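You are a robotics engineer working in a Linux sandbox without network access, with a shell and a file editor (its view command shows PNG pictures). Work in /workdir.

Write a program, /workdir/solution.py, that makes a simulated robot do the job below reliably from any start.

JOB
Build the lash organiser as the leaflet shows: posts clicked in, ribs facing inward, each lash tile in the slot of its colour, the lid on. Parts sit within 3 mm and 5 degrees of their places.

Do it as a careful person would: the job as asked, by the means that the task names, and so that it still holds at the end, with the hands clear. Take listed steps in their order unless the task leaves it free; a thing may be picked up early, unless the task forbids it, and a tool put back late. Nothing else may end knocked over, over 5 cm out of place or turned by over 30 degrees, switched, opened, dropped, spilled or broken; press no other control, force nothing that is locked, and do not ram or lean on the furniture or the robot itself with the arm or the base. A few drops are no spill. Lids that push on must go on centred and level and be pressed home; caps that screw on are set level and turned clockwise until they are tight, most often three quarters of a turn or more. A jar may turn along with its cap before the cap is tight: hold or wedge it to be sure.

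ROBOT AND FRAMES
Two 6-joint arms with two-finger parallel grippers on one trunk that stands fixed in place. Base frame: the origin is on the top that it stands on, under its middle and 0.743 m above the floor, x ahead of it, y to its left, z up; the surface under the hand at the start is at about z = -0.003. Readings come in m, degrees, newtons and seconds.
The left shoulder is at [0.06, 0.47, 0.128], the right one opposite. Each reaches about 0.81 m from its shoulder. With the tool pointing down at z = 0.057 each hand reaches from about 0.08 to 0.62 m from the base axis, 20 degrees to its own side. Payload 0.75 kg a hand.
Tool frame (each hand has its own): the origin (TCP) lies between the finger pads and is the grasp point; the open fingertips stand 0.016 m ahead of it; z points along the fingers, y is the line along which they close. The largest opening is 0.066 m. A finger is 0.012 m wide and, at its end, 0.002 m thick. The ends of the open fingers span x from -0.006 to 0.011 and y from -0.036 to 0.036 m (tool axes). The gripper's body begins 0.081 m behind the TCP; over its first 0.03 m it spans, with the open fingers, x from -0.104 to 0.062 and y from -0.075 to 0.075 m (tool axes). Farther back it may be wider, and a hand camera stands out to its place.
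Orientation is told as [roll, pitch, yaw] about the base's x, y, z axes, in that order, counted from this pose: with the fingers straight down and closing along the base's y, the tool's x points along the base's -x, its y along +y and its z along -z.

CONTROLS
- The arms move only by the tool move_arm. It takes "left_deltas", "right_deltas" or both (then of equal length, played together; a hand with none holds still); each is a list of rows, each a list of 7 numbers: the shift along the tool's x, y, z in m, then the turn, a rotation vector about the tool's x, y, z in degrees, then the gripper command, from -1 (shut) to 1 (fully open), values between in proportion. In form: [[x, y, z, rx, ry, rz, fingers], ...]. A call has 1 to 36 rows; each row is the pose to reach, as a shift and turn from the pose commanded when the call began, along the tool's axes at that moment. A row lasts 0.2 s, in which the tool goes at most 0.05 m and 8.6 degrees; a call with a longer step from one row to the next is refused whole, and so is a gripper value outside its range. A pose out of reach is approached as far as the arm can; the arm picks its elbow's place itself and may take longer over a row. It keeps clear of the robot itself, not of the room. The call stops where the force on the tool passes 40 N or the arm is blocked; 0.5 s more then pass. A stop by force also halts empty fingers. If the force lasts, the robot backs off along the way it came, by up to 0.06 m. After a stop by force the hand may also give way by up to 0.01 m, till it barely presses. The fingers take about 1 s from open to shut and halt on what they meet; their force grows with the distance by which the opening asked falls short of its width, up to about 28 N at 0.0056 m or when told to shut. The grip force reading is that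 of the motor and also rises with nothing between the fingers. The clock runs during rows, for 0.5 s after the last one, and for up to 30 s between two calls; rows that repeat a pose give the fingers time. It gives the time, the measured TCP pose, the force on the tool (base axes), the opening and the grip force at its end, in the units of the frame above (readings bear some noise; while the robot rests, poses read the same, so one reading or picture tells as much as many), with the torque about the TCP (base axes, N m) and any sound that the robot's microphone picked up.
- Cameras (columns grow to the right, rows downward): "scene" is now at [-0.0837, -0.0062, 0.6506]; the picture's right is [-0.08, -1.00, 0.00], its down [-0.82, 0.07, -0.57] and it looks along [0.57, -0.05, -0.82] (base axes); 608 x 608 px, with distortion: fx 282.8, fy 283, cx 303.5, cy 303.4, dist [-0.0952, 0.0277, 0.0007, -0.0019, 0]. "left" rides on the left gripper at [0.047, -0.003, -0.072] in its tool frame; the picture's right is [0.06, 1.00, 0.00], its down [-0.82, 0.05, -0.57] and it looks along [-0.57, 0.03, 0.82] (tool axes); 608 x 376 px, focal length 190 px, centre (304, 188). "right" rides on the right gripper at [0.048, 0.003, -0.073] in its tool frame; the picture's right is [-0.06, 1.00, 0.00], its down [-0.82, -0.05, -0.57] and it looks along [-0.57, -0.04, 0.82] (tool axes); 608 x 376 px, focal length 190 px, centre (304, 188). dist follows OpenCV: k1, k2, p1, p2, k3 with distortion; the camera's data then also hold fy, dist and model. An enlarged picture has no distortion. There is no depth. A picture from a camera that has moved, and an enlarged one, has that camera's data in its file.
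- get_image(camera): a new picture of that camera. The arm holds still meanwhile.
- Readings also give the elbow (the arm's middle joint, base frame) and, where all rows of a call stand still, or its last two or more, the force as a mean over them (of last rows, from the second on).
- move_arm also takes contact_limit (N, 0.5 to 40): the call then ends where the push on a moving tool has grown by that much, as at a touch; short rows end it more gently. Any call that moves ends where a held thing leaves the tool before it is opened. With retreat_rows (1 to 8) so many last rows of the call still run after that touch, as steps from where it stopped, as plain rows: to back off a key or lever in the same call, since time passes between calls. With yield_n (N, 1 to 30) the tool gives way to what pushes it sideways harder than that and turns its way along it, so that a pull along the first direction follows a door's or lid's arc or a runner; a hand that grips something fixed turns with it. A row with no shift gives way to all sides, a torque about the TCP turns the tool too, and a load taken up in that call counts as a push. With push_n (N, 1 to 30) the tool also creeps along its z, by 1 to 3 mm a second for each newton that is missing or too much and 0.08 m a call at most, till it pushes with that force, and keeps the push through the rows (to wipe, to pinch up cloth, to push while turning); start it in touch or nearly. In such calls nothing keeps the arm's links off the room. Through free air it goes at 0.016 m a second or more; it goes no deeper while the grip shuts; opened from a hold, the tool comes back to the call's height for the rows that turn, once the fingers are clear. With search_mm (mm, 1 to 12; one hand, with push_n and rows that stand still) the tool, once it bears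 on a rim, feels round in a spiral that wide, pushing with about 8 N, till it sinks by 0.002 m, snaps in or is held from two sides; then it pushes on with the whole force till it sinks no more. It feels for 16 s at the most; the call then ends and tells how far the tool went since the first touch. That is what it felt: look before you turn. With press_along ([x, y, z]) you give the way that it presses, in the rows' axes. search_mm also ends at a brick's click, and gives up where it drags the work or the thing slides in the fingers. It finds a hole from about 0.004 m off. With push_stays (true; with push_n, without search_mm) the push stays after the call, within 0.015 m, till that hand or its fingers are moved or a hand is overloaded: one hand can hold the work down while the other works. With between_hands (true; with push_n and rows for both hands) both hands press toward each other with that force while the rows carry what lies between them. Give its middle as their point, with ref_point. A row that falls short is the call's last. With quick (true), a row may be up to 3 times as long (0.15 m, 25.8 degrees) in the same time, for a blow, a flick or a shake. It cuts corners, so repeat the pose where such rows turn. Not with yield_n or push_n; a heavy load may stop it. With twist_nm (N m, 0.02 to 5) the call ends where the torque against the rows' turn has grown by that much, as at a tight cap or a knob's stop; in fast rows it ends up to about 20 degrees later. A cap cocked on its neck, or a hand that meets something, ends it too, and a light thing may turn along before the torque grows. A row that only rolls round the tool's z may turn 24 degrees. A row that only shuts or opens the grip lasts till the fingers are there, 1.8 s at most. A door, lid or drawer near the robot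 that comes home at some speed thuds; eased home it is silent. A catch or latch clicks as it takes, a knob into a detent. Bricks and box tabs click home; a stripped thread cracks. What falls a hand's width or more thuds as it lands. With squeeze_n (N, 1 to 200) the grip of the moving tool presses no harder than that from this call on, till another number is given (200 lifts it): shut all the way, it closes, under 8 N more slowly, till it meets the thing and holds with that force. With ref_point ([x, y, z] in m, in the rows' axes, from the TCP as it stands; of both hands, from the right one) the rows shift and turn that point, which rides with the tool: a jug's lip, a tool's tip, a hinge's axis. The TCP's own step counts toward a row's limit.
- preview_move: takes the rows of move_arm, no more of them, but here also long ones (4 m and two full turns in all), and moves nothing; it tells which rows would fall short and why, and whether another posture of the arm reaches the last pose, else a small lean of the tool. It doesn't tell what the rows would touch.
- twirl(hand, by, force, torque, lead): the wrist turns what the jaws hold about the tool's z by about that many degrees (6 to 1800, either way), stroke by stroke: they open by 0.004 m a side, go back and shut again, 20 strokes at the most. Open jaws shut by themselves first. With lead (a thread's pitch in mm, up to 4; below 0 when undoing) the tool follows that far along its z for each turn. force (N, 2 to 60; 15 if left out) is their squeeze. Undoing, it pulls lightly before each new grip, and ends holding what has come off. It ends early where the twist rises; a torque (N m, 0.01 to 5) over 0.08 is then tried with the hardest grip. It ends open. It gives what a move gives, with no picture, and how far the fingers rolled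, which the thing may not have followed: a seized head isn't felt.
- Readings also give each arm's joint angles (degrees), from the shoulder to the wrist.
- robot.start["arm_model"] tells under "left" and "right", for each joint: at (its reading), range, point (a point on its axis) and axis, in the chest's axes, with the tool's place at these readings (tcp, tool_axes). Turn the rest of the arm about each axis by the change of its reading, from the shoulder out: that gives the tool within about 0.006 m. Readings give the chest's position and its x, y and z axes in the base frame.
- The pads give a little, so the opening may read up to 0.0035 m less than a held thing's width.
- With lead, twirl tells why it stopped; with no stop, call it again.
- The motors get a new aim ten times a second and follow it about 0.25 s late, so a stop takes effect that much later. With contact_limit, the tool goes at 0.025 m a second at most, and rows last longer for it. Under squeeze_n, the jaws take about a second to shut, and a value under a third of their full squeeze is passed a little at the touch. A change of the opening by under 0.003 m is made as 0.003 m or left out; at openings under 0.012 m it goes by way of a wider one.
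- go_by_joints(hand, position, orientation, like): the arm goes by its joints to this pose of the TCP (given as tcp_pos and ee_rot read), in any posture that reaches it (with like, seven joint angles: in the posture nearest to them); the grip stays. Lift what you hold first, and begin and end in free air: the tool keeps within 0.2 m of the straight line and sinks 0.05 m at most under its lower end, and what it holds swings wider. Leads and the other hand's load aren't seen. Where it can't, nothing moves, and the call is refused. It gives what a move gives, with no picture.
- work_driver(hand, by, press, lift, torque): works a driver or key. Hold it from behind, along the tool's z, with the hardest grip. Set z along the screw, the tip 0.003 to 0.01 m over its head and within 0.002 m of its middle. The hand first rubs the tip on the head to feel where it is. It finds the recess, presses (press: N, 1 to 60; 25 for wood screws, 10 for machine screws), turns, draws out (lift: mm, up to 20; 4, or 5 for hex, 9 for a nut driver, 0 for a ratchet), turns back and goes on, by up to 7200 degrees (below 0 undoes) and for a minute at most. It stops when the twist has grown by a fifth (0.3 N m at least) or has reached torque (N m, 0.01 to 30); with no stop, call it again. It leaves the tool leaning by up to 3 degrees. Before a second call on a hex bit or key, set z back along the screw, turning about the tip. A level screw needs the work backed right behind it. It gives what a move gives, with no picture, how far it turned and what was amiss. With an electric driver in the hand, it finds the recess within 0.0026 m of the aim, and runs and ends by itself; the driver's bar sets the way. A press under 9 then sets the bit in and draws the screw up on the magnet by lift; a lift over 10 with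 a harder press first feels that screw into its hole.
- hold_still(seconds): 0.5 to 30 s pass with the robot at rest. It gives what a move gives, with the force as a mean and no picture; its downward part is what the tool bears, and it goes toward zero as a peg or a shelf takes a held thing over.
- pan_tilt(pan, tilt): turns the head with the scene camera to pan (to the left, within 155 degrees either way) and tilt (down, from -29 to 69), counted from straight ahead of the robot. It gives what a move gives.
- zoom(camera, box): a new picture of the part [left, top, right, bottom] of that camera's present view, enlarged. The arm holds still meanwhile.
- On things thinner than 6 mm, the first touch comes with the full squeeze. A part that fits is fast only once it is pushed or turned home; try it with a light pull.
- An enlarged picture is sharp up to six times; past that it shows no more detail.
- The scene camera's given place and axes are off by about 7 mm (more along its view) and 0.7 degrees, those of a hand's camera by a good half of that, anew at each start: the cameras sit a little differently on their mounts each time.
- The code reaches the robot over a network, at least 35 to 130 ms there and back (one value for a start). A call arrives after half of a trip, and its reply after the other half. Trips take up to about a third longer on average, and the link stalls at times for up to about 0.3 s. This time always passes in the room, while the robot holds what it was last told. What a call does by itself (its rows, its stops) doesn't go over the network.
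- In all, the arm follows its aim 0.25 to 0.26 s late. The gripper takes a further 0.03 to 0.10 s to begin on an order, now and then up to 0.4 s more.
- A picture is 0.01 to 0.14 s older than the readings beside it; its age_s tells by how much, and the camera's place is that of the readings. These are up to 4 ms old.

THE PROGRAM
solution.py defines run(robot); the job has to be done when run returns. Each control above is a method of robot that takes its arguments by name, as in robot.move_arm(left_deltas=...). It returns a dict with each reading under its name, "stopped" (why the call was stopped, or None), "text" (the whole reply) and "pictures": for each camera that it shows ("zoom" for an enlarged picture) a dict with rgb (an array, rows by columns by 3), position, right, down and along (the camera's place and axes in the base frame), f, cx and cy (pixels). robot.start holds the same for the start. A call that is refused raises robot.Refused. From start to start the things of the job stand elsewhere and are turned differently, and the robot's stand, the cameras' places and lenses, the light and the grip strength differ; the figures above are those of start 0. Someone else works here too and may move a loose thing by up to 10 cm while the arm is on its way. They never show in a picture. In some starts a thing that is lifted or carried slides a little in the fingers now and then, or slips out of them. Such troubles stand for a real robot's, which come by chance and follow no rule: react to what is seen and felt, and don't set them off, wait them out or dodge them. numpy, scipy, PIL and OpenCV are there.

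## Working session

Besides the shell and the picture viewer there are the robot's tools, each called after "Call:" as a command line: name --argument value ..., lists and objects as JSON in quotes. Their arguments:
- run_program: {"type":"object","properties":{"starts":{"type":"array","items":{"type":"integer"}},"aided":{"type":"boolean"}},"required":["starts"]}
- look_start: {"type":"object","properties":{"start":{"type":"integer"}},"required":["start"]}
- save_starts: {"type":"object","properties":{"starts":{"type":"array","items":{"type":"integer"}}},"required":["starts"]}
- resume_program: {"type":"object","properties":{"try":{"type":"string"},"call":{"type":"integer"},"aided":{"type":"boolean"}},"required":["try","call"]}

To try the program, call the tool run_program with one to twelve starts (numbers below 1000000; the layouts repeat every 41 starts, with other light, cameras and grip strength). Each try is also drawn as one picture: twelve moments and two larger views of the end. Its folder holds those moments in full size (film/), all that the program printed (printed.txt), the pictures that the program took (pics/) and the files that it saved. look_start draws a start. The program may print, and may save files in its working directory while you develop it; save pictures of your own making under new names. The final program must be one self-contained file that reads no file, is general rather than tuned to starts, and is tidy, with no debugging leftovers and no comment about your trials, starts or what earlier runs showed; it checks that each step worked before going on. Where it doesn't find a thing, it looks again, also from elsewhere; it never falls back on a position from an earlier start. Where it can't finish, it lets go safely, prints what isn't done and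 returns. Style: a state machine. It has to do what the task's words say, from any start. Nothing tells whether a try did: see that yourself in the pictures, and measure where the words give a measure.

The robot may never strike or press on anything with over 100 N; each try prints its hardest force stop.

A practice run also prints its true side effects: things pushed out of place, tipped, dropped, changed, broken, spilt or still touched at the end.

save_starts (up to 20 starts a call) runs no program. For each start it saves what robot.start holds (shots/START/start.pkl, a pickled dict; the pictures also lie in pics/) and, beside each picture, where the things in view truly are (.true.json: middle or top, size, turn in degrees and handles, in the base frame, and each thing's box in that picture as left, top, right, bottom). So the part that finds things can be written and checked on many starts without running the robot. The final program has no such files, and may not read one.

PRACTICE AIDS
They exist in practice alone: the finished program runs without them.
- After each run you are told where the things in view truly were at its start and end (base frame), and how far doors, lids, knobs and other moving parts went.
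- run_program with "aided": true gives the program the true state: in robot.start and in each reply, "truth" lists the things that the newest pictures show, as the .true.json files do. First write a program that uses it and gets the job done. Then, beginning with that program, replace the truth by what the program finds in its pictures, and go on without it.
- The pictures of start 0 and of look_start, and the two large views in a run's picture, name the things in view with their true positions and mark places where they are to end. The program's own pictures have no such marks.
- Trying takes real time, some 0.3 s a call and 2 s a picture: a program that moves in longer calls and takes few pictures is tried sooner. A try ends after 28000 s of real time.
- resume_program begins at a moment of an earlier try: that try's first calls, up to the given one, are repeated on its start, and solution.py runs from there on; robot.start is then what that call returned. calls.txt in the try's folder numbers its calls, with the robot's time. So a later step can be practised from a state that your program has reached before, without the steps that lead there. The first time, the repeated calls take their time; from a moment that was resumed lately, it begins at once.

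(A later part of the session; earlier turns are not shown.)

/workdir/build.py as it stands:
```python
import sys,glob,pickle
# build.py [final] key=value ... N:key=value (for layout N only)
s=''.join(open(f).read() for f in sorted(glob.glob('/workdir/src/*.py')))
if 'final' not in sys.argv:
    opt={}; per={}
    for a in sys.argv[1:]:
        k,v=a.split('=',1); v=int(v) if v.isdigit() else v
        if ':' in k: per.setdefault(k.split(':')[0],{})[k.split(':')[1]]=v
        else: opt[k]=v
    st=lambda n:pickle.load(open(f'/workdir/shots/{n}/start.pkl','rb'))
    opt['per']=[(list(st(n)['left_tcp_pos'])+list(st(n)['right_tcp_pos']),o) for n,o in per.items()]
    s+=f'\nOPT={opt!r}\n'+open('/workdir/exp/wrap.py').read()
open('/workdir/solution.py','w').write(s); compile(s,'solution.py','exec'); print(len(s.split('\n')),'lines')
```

```bash
cd /workdir && cat src/70_job.py
```

```text
# ---------------------------------------------------------------- the state machine

class Job:
    """Each state is a method that does one step, checks it and returns the next state."""

    MOST_SETBACKS = 8
    SPOTS = [(x, y) for y in (0.3, 0.05, -0.2, -0.42) for x in (0.12, 0.39)]

    def __init__(self, robot):
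        self.robot, self.bench = robot, Bench(robot)
        self.belief = self.bench.belief
        self.arm = self.part = self.seat = self.grip = self.opening = self.way = self.corner = None
        self.setbacks = self.attempts = self.handovers = self.drags = 0
        self.calibrated = False

    def run(self):
        state = self.begin
        while state is not None and self.setbacks < self.MOST_SETBACKS + 3:
            try:
                state = state()
            except (Setback, self.robot.Refused) as trouble:
                print(f"{state.__name__}: {trouble}")
                self.setbacks += 1
                state = self.recover
        missing = [seat.name for seat in self.bench.seats if seat.part is None]
        print("Not put in: " + ", ".join(missing) if missing else "The organiser is built.")

    # Places for a hand that has nothing to do.

    @staticmethod
    def stand_aside(arm):
        arm.travel(shift(0.3, 0.58 * arm.side, 0.23) @ turn(z=-np.pi / 2 * arm.side) @ DOWNWARD)

    def watch(self, arm, spot=None, x=0.34):
        """Holds the hand's camera so that it sees the spot, or else the foot, between the open fingers."""
        spot = self.bench.foot.world[:2, 3] if spot is None else spot
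        y = arm.side * np.clip(arm.side * spot[1] + 0.31, 0.2, 0.62)
        if arm.held is None:
            arm.asked = arm.WIDEST
        heading = np.clip(np.arctan2(spot[1] - y, spot[0] - x), -118 * DEG, 118 * DEG)
        arm.travel(shift(x, y, 0.18) @ turn(z=heading) @ DOWNWARD @ turn(y=-8 * DEG))

    # Getting to know the bench.

    def begin(self):
        """Moves nothing unless the head, which faces the work, looks down on the top that the robot stands on."""
        if self.bench.cameras["scene"].world[2, 2] > -0.3:
            print("The parts are not on the robot's table.")
            return None
        for arm in self.bench.arms.values():
            arm.anchor()
        return self.survey

    def survey(self):
        bench = self.bench
        for arm in bench.arms.values():
            self.stand_aside(arm)
        for name in bench.trays:
            bench.find_tray(name)
        bench.find_foot()
        return self.search if self.calibrated else self.take_stock

    def take_stock(self):
        for name in self.bench.trays:
            self.bench.take_stock(name)
        self.bench.find_posts()
        return self.calibrate

    def calibrate(self):
        bench = self.bench
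        for arm in bench.arms.values():
            target = (bench.foot.world[:3, 3] + bench.trays[arm.name].world[:3, 3]) / 2
            bearing = np.arctan2(*(target - arm.shoulder)[1::-1])
            seen = 0
            for distance, yaw, tilt, opening in ((0.36, 0, 5, 66), (0.42, 90, 20, 24), (0.42, -90, 15, 66)):
                arm.asked = opening * MM
                arm.travel(shift(*arm.shoulder[:2], 0.19) @ turn(z=bearing) @ shift(distance)
                           @ turn(z=yaw * DEG * arm.side) @ DOWNWARD @ turn(y=tilt * DEG))
                tips = apply(arm.tool.world, region_points((span(0.02), span(0.045))))
                views = [bench.view(arm.name), bench.view(arm.name, tips)]
                bench.learn_mount(arm, views)
                seen += bench.confirm(views[:1], starts=500) and bench.confirm(views)
            self.stand_aside(arm)
            if seen < 2:
                raise Setback(f"the {arm.name} camera does not recognise the bench")
        self.calibrated = True
        return self.search

    def search(self):
        """Looks for each missing part where it was last seen, then all over the table."""
        bench = self.bench
        for part in [part for part in bench.parts if part.parent is None]:
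            last_seen = part.T[:2, 3]
            for spot in [last_seen] + sorted(self.SPOTS, key=lambda spot: norm(spot - last_seen)):
                for arm in bench.arms.values():
                    self.watch(arm, spot, x=(0.26, 0.34, 0.4)[self.setbacks % 3])
                if bench.hunt(part, spot):
                    break
            for seat in [seat for seat in bench.seats if seat.part is None]:
                if part.parent is not None and seat.name == part.name != "post" and seat.has(part, bench.foot):
                    self.settle(part, seat)
        return self.choose

    def recover(self):
        """Frees both hands from whatever they touch; a part that is still held stays in the hand."""
        for arm in self.bench.arms.values():
            if arm.held is not None and not self.holds(arm, self.grip):
                arm.held = None
            if arm.held is None and arm.asked == 0:
                arm.grip(arm.opening + 6 * MM)
            if arm.tool.world[2, 3] < 0.15:
                with contextlib.suppress(Setback):
                    arm.rise(70 * MM)
        self.attempts = self.handovers = 0
        if self.part is not None and self.arm.held is None:
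            self.part.lose()
            self.part = None
        if self.part is not None and (self.setbacks % 3 == 0 or self.setbacks >= self.MOST_SETBACKS):
            return self.set_down
        return self.survey if self.setbacks < self.MOST_SETBACKS else self.finish

    def set_down(self):
        """Lays the held part on a free place of the table."""
        bench, arm = self.bench, self.arm
        self.stand_aside(arm.twin)
        T = plan_set_down(bench, arm)
        arm.travel(raised(T, 70 * MM))
        arm.line(T, 4 * MM)
        arm.grip(arm.opening + 12 * MM)
        arm.held = None
        return self.recover

    # Deciding what comes next.

    def choose(self):
        bench = self.bench
        seats = [seat for seat in bench.seats if seat.part is None]
        if not seats:
            return self.finish
        foot = bench.foot.world
        if stretch(bench) > 0.555 + 0.004 * self.drags:
            return self.drag
        if self.part is not None:
            self.watch(self.arm.twin)
            return self.carry
        name = seats[0].name
        if not bench.loose(name):
            raise Setback(f"no {name} is in sight")
        shoulder = bench.arms[bench.loose(name)[0].kind.hand].shoulder
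        self.seat = max((seat for seat in seats if seat.name == name), key=lambda seat: norm((foot @ seat.T)[:3, 3] - shoulder))
        pick = plan_pick(bench, self.seat, 16 + 5 * self.setbacks)
        if pick is None:
            for part in bench.loose(name):
                part.lose()
            raise Setback(f"there is no way to take the {name}")
        self.part, self.arm, self.grip, self.opening = pick
        return self.pick

    def drag(self):
        """Pulls the foot by a corner towards where both arms reach all its seats."""
        bench, foot = self.bench, self.bench.foot
        self.drags += 1
        arm, corner, stroke = plan_drag(bench)
        socket, post = np.r_[corner, 0] * MM, bench.seats[CORNERS.index(corner)].part
        grip = min(grips(17, [(*corner, 6.5 if post is None else 56)], {0: 0}, 4),
                   key=lambda grip: max(abs(arm.angles(T @ grip.T)[5]) for T in stroke)
                   - 100 * min(bench.clearance(hand_at(stroke[k] @ grip.T, 29 * MM), foot, post) for k in (0, -1)))
        self.stand_aside(arm.twin)
        arm.asked = 29 * MM
        arm.travel(raised(foot.world @ grip.T, 60 * MM))
        arm.line(raised(foot.world @ grip.T, 30 * MM))
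        self.belief.doubt(foot, spread([2, 2, 0], [0, 0, 1]))
        if not bench.confirm([bench.view(arm.name)], foot):
            raise Setback("the foot is not where it was")
        self.close_on(arm, foot, grip)
        for _ in range(6):
            stroke = stroke[1:8]
            arm.pull([T @ grip.T for T in stroke], 9)
            guess = shift(*apply(arm.tool.world, PADS)[:2], foot.T[2, 3]) @ turn(z=yaw_of(stroke[-1])) @ shift(*-socket)
            self.belief.place(foot, guess, bench.table, about(socket, spread([4, 4, 0.2], [0.1, 0.1, 6])))
            if not (self.holds(arm, grip)
                    and bench.confirm([bench.view("scene", apply(foot.world, FOOT.outline))], foot, starts=300)):
                break
            if stretch(bench) < 0.542:
                break
            *holding, stroke = plan_drag(bench, (arm, corner))
            if holding != [arm, corner] or max(arm.strain(T @ grip.T) for T in stroke[:8]) == np.inf:
                break
        arm.grip(29 * MM)
        arm.rise(50 * MM)
        self.stand_aside(arm)
        bench.find_foot()
        return self.choose

    # Taking a part.

    @staticmethod
    def holds(arm, grip):
        return max(grip.width - grip.slack - 3.6 * MM, 1.2 * MM) < arm.opening < grip.width + 1.5 * MM

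    def close_on(self, arm, thing, grip):
        """Lowers the open fingers around the thing and shuts them."""
        T, gap = thing.world @ grip.T, (arm.opening - grip.width) / 2
        arm.line(backed(T, 22 * MM))
        depth = arm.poise(T, PADS, np.clip(gap + MM, 4 * MM, 6 * MM), np.clip(gap / 3.5, 0.3 * MM, 0.9 * MM))
        arm.dip(depth, PADS, leeway=2.5 * MM)
        arm.grip(0)
        if not self.holds(arm, grip):
            raise Setback("the fingers did not get hold")

    def pick(self):
        bench, arm, part = self.bench, self.arm, self.part
        self.watch(arm.twin)
        arm.asked = max(45 * MM, self.opening)
        part.tried.append(part.world @ self.grip.T)
        arm.travel(backed(part.world @ self.grip.T, part.kind.lift - 10 * MM))
        views = [bench.view(arm.name)]
        for doubt, least in ((1, 0.6), (4, 0.45)):
            self.belief.doubt(part, about(part.kind.middle, spread(doubt, doubt)))
            if bench.confirm(views, part, starts=200, least=least):
                break
        else:
            raise Setback(f"the {part.name} is not where it was")
        if part.name == "post" and part.world[2, 2] < 0.7:
            if bench.mistaken(views + [bench.view(arm.name, apply(part.world, POST.outline))], part):
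                self.part = None
                return self.choose
        part.taken_from = [part.world]
        arm.grip(self.opening)
        self.close_on(arm, part, self.grip)
        self.take_up()
        arm.rise(part.kind.lift, way_out(arm.tool.world))
        self.attempts = self.handovers = 0
        return self.carry

    def hand_over(self):
        """Passes the part to the other hand, in the air over the foot."""
        bench, giver, part = self.bench, self.arm, self.part
        taker = giver.twin
        self.handovers += 1
        if self.handovers > 4:
            raise Setback(f"no grip on the {part.name} suits its seat")
        grip, T = plan_handover(bench, giver, part, self.seat, self.present_grip())
        self.stand_aside(taker)
        giver.travel(T @ inverse(part.T))
        taker.asked = 45 * MM
        taker.travel(T @ grip.T @ shift(z=-90 * MM))
        for back in (35 * MM, 0):
            views = self.see_held()
            if back and part.strayed and bench.mistaken(views, part):
                self.watch(taker)
                return self.carry
            taker.grip(grip.width + 12 * MM + back / 2)
            taker.line(part.world @ grip.T @ shift(z=-back))
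        taker.grip(0)
        if not self.holds(taker, grip):
            self.withdraw(taker)
            return self.hand_over
        giver.held, self.arm, self.grip = None, taker, grip
        self.take_up()
        self.withdraw(giver)
        return self.carry

    def withdraw(self, arm):
        arm.grip(max(arm.opening, self.grip.width) + 10 * MM)
        arm.line(arm.tool.world @ shift(z=-90 * MM), 10 * MM)
        self.watch(arm)

    def take_up(self):
        """Notes that the part now lies flat between the pads."""
        arm, part = self.arm, self.part
        miss = untwist(pivoted(-PADS, inverse(arm.tool.world) @ part.world @ self.grip.T))
        held = pivoted(PADS, twist(miss * [1, 0, 1, 0, 1, 0])) @ inverse(self.grip.T)
        self.belief.place(part, held, arm.tool, spread(0, 0))
        arm.held = part
        self.allow_slip(1, 1)

    def present_grip(self):
        return Grip(inverse(self.part.T), self.grip.width, 0)

    def allow_slip(self, mm, degrees):
        pads = adjoint(inverse(self.part.T) @ shift(*PADS))
        self.belief.doubt(self.part, pads @ spread([mm, 0.2, mm], [0.7, degrees, 0.7]) @ pads.T)

    def check_held(self):
        if not self.holds(self.arm, self.grip):
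            raise Setback(f"the {self.part.name} has slipped out")

    def see_held(self, *also):
        """Looks from all three cameras at the held part and, if that is given too, at the foot."""
        bench, arm, part = self.bench, self.arm, self.part
        self.check_held()
        points = np.vstack([apply(T, part.shape.outline) for T in [part.world] + [foot.world @ self.way for foot in also]])
        views = [bench.view(arm.name, points if part.name == "post" else None), bench.view("scene", points),
                 bench.view(arm.twin.name, points)]
        for slip, shove, least in ((4, 0.75, 0.55), (10, 3, 0.33)):
            self.allow_slip(slip, 1.5 * slip)
            self.belief.doubt(bench.foot, spread([shove, shove, 0], [0, 0, shove / 2]))
            if bench.confirm(views, part, *also, starts=300, least=least):
                return views
        raise Setback(f"the {part.name} or the foot is not where it should be")

    # Putting it in.

    def tool_for(self, height, lean=0.0, outward=0.0):
        """The tool's pose that has the part's leading corner that high over its place, the other one higher by lean."""
        corner = self.corner
        T = pivoted(corner, shift(np.sign(corner[0]) * outward) @ turn(y=lean and lean / (2 * corner[0])))
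        return raised(self.bench.foot.world @ self.way, height) @ T @ inverse(self.part.T)

    def depth(self, corner):
        """How far that corner of the part has entered."""
        return self.part.kind.entry + corner[2] - apply(inverse(self.bench.foot.world @ self.way) @ self.part.world, corner)[2]

    def carry(self):
        """Brings the part over its seat, unless it was only taken to be put elsewhere."""
        arm, part = self.arm, self.part
        self.check_held()
        if self.grip.slack or part.name != self.seat.name:
            self.setbacks += 1
            return self.set_down
        self.way = best_way(self.bench, arm, part, self.seat, self.present_grip())[1]
        if self.way is None:
            return self.hand_over
        self.corner = part.kind.corner
        arm.travel(self.tool_for(hover_height(part.kind) + 10 * MM))
        views = self.see_held(self.bench.foot)
        return self.carry if part.strayed and self.bench.mistaken(views, part) else self.enter

    def enter(self):
        """Lowers the part into the mouth of its seat. A long one goes end first, then against that end, then level."""
        arm, part, kind = self.arm, self.part, self.part.kind
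        lean, outward = 7 * MM * (kind.corner[0] > 0), -1.3 * MM if part.name == "lid" else MM
        nearer_end = np.sign(apply(inverse(part.world), arm.shoulder)[0])
        self.corner, trailing = (kind.corner * [end, 1, 1] for end in (nearer_end, -nearer_end))
        self.attempts, arm.clicked = self.attempts + 1, False
        point = apply(part.T, self.corner)
        arm.line(self.tool_for(hover_height(kind) - 2 * MM, lean))
        arm.poise(self.tool_for(kind.entry, lean, -0.9 * outward), point, hover_height(kind) - kind.entry - 8 * MM,
                  0.6 * MM, 1.5 * part.shape.half[0])
        arm.dip((3 * MM if lean else 5 * MM) - self.depth(self.corner), point)
        if lean:
            point = apply(part.T, trailing)
            wrist, depth, _ = arm.steer(self.tool_for(kind.entry - lean, lean, 1.2 * outward), point)
            arm.dip(depth + 4.5 * MM, point, wrist)
            arm.relax()
            self.see_held(self.bench.foot)
        return self.push_down if min(self.depth(self.corner), self.depth(trailing)) > MM else self.back_out

    def push_down(self):
        arm, part, foot = self.arm, self.part, self.bench.foot
        if part.kind.entry > 20 * MM:
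            arm.line(self.tool_for(part.kind.entry - 16 * MM), 4 * MM)
        for force in part.kind.presses:
            if part.name != "post":
                arm.line(self.tool_for(-0.5 * MM), 5 * MM)
            if arm.press(apply(part.T, (0, 0, 0)), force):
                return self.release
            self.see_held(foot)
            if not self.seat.has(part, foot, gap=6 * MM):
                return self.back_out
            if self.seat.has(part, foot, gap=1.5 * MM) and part.name != "post":
                break
        return self.back_out if part.name == "post" and not self.seat.has(part, foot, gap=MM) else self.release

    def back_out(self):
        """Lifts the part clear of the seat for another try."""
        part = self.part
        deepest = max(self.depth(self.corner * [end, 1, 1]) for end in (-1, 1))
        self.arm.rise(deepest + hover_height(part.kind) - part.kind.entry + 5 * MM)
        if self.attempts > 4:
            raise Setback(f"the {part.name} does not go in")
        return self.carry

    def release(self):
        arm, part = self.arm, self.part
        arm.grip(self.grip.width + 6 * MM)
        arm.held = None
        self.belief.place(part, self.way, self.bench.foot, spread(1.5, 1.5))
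        arm.rise(40 * MM)
        return self.inspect

    def inspect(self):
        """Sees that the part has stayed in its seat."""
        bench, part = self.bench, self.part
        self.belief.doubt(bench.foot, spread([1, 1, 0], [0, 0, 0.5]))
        views = bench.views(apply(part.world, 2 * part.shape.outline - part.shape.centre))
        if not (bench.confirm(views, part, least=0.2) and self.seat.has(part, bench.foot) or self.arm.clicked):
            raise Setback(f"the {part.name} has not stayed in its seat")
        self.settle(part, self.seat)
        self.part = None
        return self.choose

    def settle(self, part, seat):
        self.belief.rehang(part, self.bench.foot)
        seat.part, self.setbacks = part, 0

    def finish(self):
        for arm in self.bench.arms.values():
            self.stand_aside(arm)


def run(robot):
    Job(robot).run()
```

```bash
cd /workdir && cat exp/wrap.py && python3 build.py calls=1900
```

```text
# ================================================================ DEV WRAPPER
import pickle, time, os, sys, traceback, io
np.set_printoptions(precision=2,suppress=True,linewidth=200)
DEV=dict(n=0,log=[],fits=[],t0=time.time(),truth=None,out=None)
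def P(*a):
    if DEV['out'] is None: DEV['out']=open('dev.txt','w')
    print(f"[{DEV['n']}]",*a,file=DEV['out'],flush=True)
def md(v): return np.r_[v[:3]/MM,v[3:]/DEG]
class LogRobot:
    def __init__(s,r): s.r=r; s.start=r.start; s.Refused=r.Refused
    def __getattr__(s,n):
        def f(**k):
            try: r=getattr(s.r,n)(**k)
            except s.r.Refused as e: P('REFUSED',n,e); raise
            DEV['n']+=1
            q={a:b for a,b in r.items() if a!='pictures'}; q['pictures']={c:{a:b for a,b in p.items() if a!='rgb'} for c,p in r.get('pictures',{}).items()}
            DEV['log'].append((n,k,q))
            if r.get('stopped'): P('STOPPED',r['stopped'])
            for l in r['text'].split('\n'):
                if any(w in l for w in ('sound','click','thud','heard','microph')): P('SOUND',l)
            return r
        return f
def overlay(fit,k):
    e=fit.edges[k]; im=np.clip(e.view.colour*160,0,255).astype(np.uint8)[...,::-1].copy()
    o=sum(len(x.pixels) for x in fit.edges[:k])
    for b in set(e.owner):
        B=e.bodies[b]; m=np.flatnonzero(e.owner==b)
        for p,ok in zip(e.view.project(apply(B.world,B.shape.points[e.index[m]])),fit.borne_out[o+m]):
            cv2.circle(im,tuple(np.rint(np.clip(p,-999,9999)*8).astype(int)),6,(0,255,0) if ok else (255,0,255),-1,cv2.LINE_AA,3)
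    return im
def savefit(fit,tag):
    ims=[overlay(fit,k) for k in range(len(fit.edges))]; H=max(i.shape[0] for i in ims)
    small=[i for i in ims if i.shape[0]<400]
    if len(small)==2 and len(ims)==3: ims=[cv2.resize(np.vstack(small),(492,608),interpolation=cv2.INTER_AREA)]+[i for i in ims if i.shape[0]>400]
    cv2.imwrite(f"fit_{DEV['n']:04d}_{tag}.jpg",np.hstack([np.pad(i,((0,H-i.shape[0]),(0,0),(0,0))) for i in ims]),[1,85])
    cnt={}
    for e in fit.edges:
        for b in e.owner: cnt[e.bodies[b]]=cnt.get(e.bodies[b],0)+1
    job=DEV.get('job'); key=[b for b in cnt if b is job.part or b is job.bench.foot or (cnt[b]>40 and fit.support(b)<0.45)]
    P('  fit',tag,'sup %.2f sur %.1f n %d'%(fit.support(),fit.surprise,len(fit.noise)),' '.join('%s%s:%.2f/%d'%('*'*(b is job.part),b.name,fit.support(b),cnt[b]) for b in key))
_acc,_undo=Fit.accept,Fit.undo
Fit.accept=lambda s:(savefit(s,'ok'),_acc(s))[1]
Fit.undo=lambda s:(savefit(s,'no'),_undo(s))[1]
def spy(cls,name,after):
    f=getattr(cls,name)
    def g(s,*a,**k):
        n=DEV['n']; r=f(s,*a,**k); after(s,a,r,DEV['n']-n); return r
    g.__name__=name; setattr(cls,name,g)
def held_miss():
    j=DEV['job']
    if j.part is None or j.part.parent is None or j.bench.foot.parent is None: return ''
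    if j.arm.held: return md(j.seat.miss(j.part,j.bench.foot))
    return (apply(j.arm.tool.world,PADS)-apply(j.part.world@j.grip.T,PADS))/MM if j.grip is not None else ''
spy(Arm,'poise',lambda s,a,r,n:P('  poise calls',n,'above %.1f'%(r/MM),held_miss()))
spy(Arm,'dip',lambda s,a,r,n:P('  dip',held_miss(),'F',s.force))
spy(Arm,'press',lambda s,a,r,n:P('  press',r,'calls',n,held_miss(),'F',[x[2][s.name+'_force'] for x in DEV['log'][-n-1:] if 'time' in x[2]]))
spy(Arm,'grip',lambda s,a,r,n:a[0]==0 and P('  grip %.1f'%(s.opening/MM),held_miss()))
spy(Job,'see_held',lambda s,a,r,n:P('  seen',held_miss(),'inhand',md(untwist(shift(*-PADS)@s.part.T@s.grip.T@shift(*PADS))),'open %.1f'%(s.arm.opening/MM)))
def named():
    d={k:v for k,v in globals().items() if isinstance(v,Shape)}; d.update(TILES); d.update({'F%d'%k:v for k,v in FINGERS.items()}); d.update({'K'+k:v for k,v in KINDS.items()})
    d.update({'C'+c.__name__:c for c in (Grip,Frame,Part,Seat,Arm,Bench,Belief,Job,View)}); d['robot']=DEV['robot']; return d
def dump(job,f):
    ids={id(v):k for k,v in named().items()}
    class Pk(pickle.Pickler):
        def persistent_id(s,o):
            if isinstance(o,np.ndarray) and o.dtype==np.uint8: return 'rgb%d'%o.shape[0]
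            return ids.get(id(o))
    with open(f,'wb') as h: Pk(h).dump(job)
def load(f):
    d=named()
    class Up(pickle.Unpickler):
        def persistent_load(s,k): return np.zeros((int(k[3:]),608,3),np.uint8) if k.startswith('rgb') else d[k]
    o=Up(open(f,'rb')).load(); b=(o[0] if isinstance(o,tuple) else o).bench
    if not hasattr(b,'backdrop'): b.backdrop=[Frame(np.eye(4),t,BEHIND_TRAY) for t in b.trays.values()]
    return o
def gs(g): return f"pads {apply(g.T,PADS)/MM} tilt {np.arctan2(g.T[2,0],-g.T[2,2])/DEG:.0f}"+(' ASKEW' if g.slack else '')
class Halt(BaseException): pass
def dev_step(s,state):
    b=s.bench; done=sum(x.part is not None for x in b.seats)
    extra=''
    if state.__name__=='choose':
        dump(s,f"state_{DEV['n']:04d}.pkl"); extra=f"done {done} foot {b.foot.world[:3,3]/MM} {yaw_of(b.foot.world)/DEG:.1f} t={time.time()-DEV['t0']:.0f} cpu={time.process_time():.0f}"
        if done>=OPT.get('until',99): P('choose',extra); raise Halt
    if state.__name__=='pick': extra=f"{s.part.name} at {s.part.world[:3,3]/MM} axis {s.part.world[:3,2]} {s.arm.name} {gs(s.grip)} open {s.opening/MM:.0f} q {np.round(s.arm.angles(s.part.world@s.grip.T)/DEG)}"
    if state.__name__=='carry' and s.handovers: extra='after handover '+gs(s.grip)
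    P(state.__name__,extra)
    if state.__name__==OPT.get('halt'): raise Halt
    if DEV['n']>OPT.get('calls',3000): raise Halt
    try: return state(s)
    except Exception as e: P('SETBACK',repr(e)); raise
for _n in 'begin survey take_stock calibrate search recover set_down choose drag pick hand_over carry enter push_down back_out release inspect review finish'.split():
    if hasattr(Job,_n): setattr(Job,_n,(lambda f:functools.wraps(f)(lambda s:dev_step(s,f)))(getattr(Job,_n)))
spy(Job,'settle',lambda s,a,r,n:P('  settled',a[0].name,md(a[1].miss(a[0],s.bench.foot))))
spy(Bench,'mistaken',lambda s,a,r,n:r and P('  FLIPPED'))
def truly(part):
    key={'post':'corner post','side panel':'ribbed side panel','lid':'organiser lid'}.get(part.name,part.name.replace(' tile',' lash tile'))
    T=[t for x in DEV['log'][-6:] for t in (x[2].get('truth') or []) if isinstance(t,dict) and t.get('name')==key]
    return {str((t['centre'],t['yaw'],t['tilt'])) for t in T}
spy(Bench,'hunt',lambda s,a,r,n:P('  HUNT',a[0].name,r,np.round(a[1],2),apply(a[0].world,a[0].shape.centre)/MM,'up',a[0].world[2,:3],truly(a[0])))
_views=Bench.views
def views_dump(s,points):
    v=_views(s,points); f=sys._getframe(1)
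    if f.f_code.co_name=='hunt' and DEV.setdefault('dumps',0)<14: DEV['dumps']+=1; dump((DEV['job'],f.f_locals['part'],f.f_locals['spot'],v),f"hunt_{DEV['n']:04d}.pkl")
    return v
Bench.views=views_dump
def let_fall(arm):
    P('  INJECT drop',arm.held.name,apply(arm.held.world,arm.held.shape.centre)/MM); arm.grip(arm.opening+8*MM); arm.grip(1e-9); arm.asked=0
def due(arm,kind):
    j=DEV['job']; k=sum(x.part is not None for x in j.bench.seats); d=DEV.setdefault('drops',dict((int(e.split('@')[0]),e.split('@')[1]) for e in OPT.get('drop','').split(',') if e))
    if arm.held is not None and d.get(k,' ')[0]==kind: return float(d.pop(k)[1:])
_rise,_follow=Arm.rise,Arm.follow
def rise(s,height,way=UP):
    h=sys._getframe(1).f_code.co_name=='pick' and due(s,'L')
    if h: _rise(s,h*MM,way); let_fall(s); height=max(height-h*MM,MM)
    return _rise(s,height,way)
def follow(s,path):
    f=sys._getframe(1).f_code.co_name=='sweep' and due(s,'C')
    if f: _follow(s,path[:max(int(f/100*len(path)),1)]); let_fall(s); return False
    return _follow(s,path)
Arm.rise,Arm.follow=rise,follow
def run(robot):
    r=DEV['robot']=LogRobot(robot); pickle.dump(robot.start,open('start.pkl','wb'))
    OPT.update(min(OPT.get('per',[])+[(None,{})],key=lambda p:0.012 if p[0] is None else norm(np.array(robot.start['left_tcp_pos']+robot.start['right_tcp_pos'])-p[0]))[1])
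    if OPT.get('ndrop'):
        g=np.random.default_rng(int(robot.start['pictures']['scene']['rgb'].sum())); OPT['drop']=','.join(f"{k}@"+(f"L{g.integers(20,50)}" if g.random()<0.3 else f"C{g.integers(10,101)}") for k in g.choice(np.arange(OPT.get('dropfrom',0),18),OPT['ndrop'],replace=False)); P(OPT['drop'])
    if OPT.get('real'):
        g=np.random.default_rng(int(robot.start['pictures']['scene']['rgb'].sum())); OPT['drop']=','.join(f"{k}@L{g.integers(45,135)}" for k in [4,5,g.integers(6,8),*g.choice(np.arange(8,17),3,replace=False,p=np.r_[3,np.ones(8)]/11)]); P(OPT['drop'])
    try:
        if OPT.get('state') and robot.start['time']>1:
            job=DEV['job']=min(map(load,OPT['state'].split(',')),key=lambda j:sum(norm(a.reading[:3,3]-robot.start[n+'_tcp_pos']) for n,a in j.bench.arms.items())); OPT['until']=OPT.get('more',99)+sum(x.part is not None for x in job.bench.seats); job.begin=job.choose; job.run()
        else:
            job=DEV['job']=Job(r)
            if OPT.get('first'): b=job.bench; k=OPT['first']; b.seats.insert(0,b.seats.pop(k)); b.seats[0].T[2,3]+=0.0; job.drags=99
            job.run()
    except Halt: pass
    except Exception: P(traceback.format_exc()); print(traceback.format_exc()[-600:])
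    pickle.dump(DEV['log'],open('log.pkl','wb'))
    b=DEV['job'].bench; print('seated',sum(x.part is not None for x in b.seats),'calls',DEV['n'],'real %.0f'%(time.time()-DEV['t0']))
2105 lines
```

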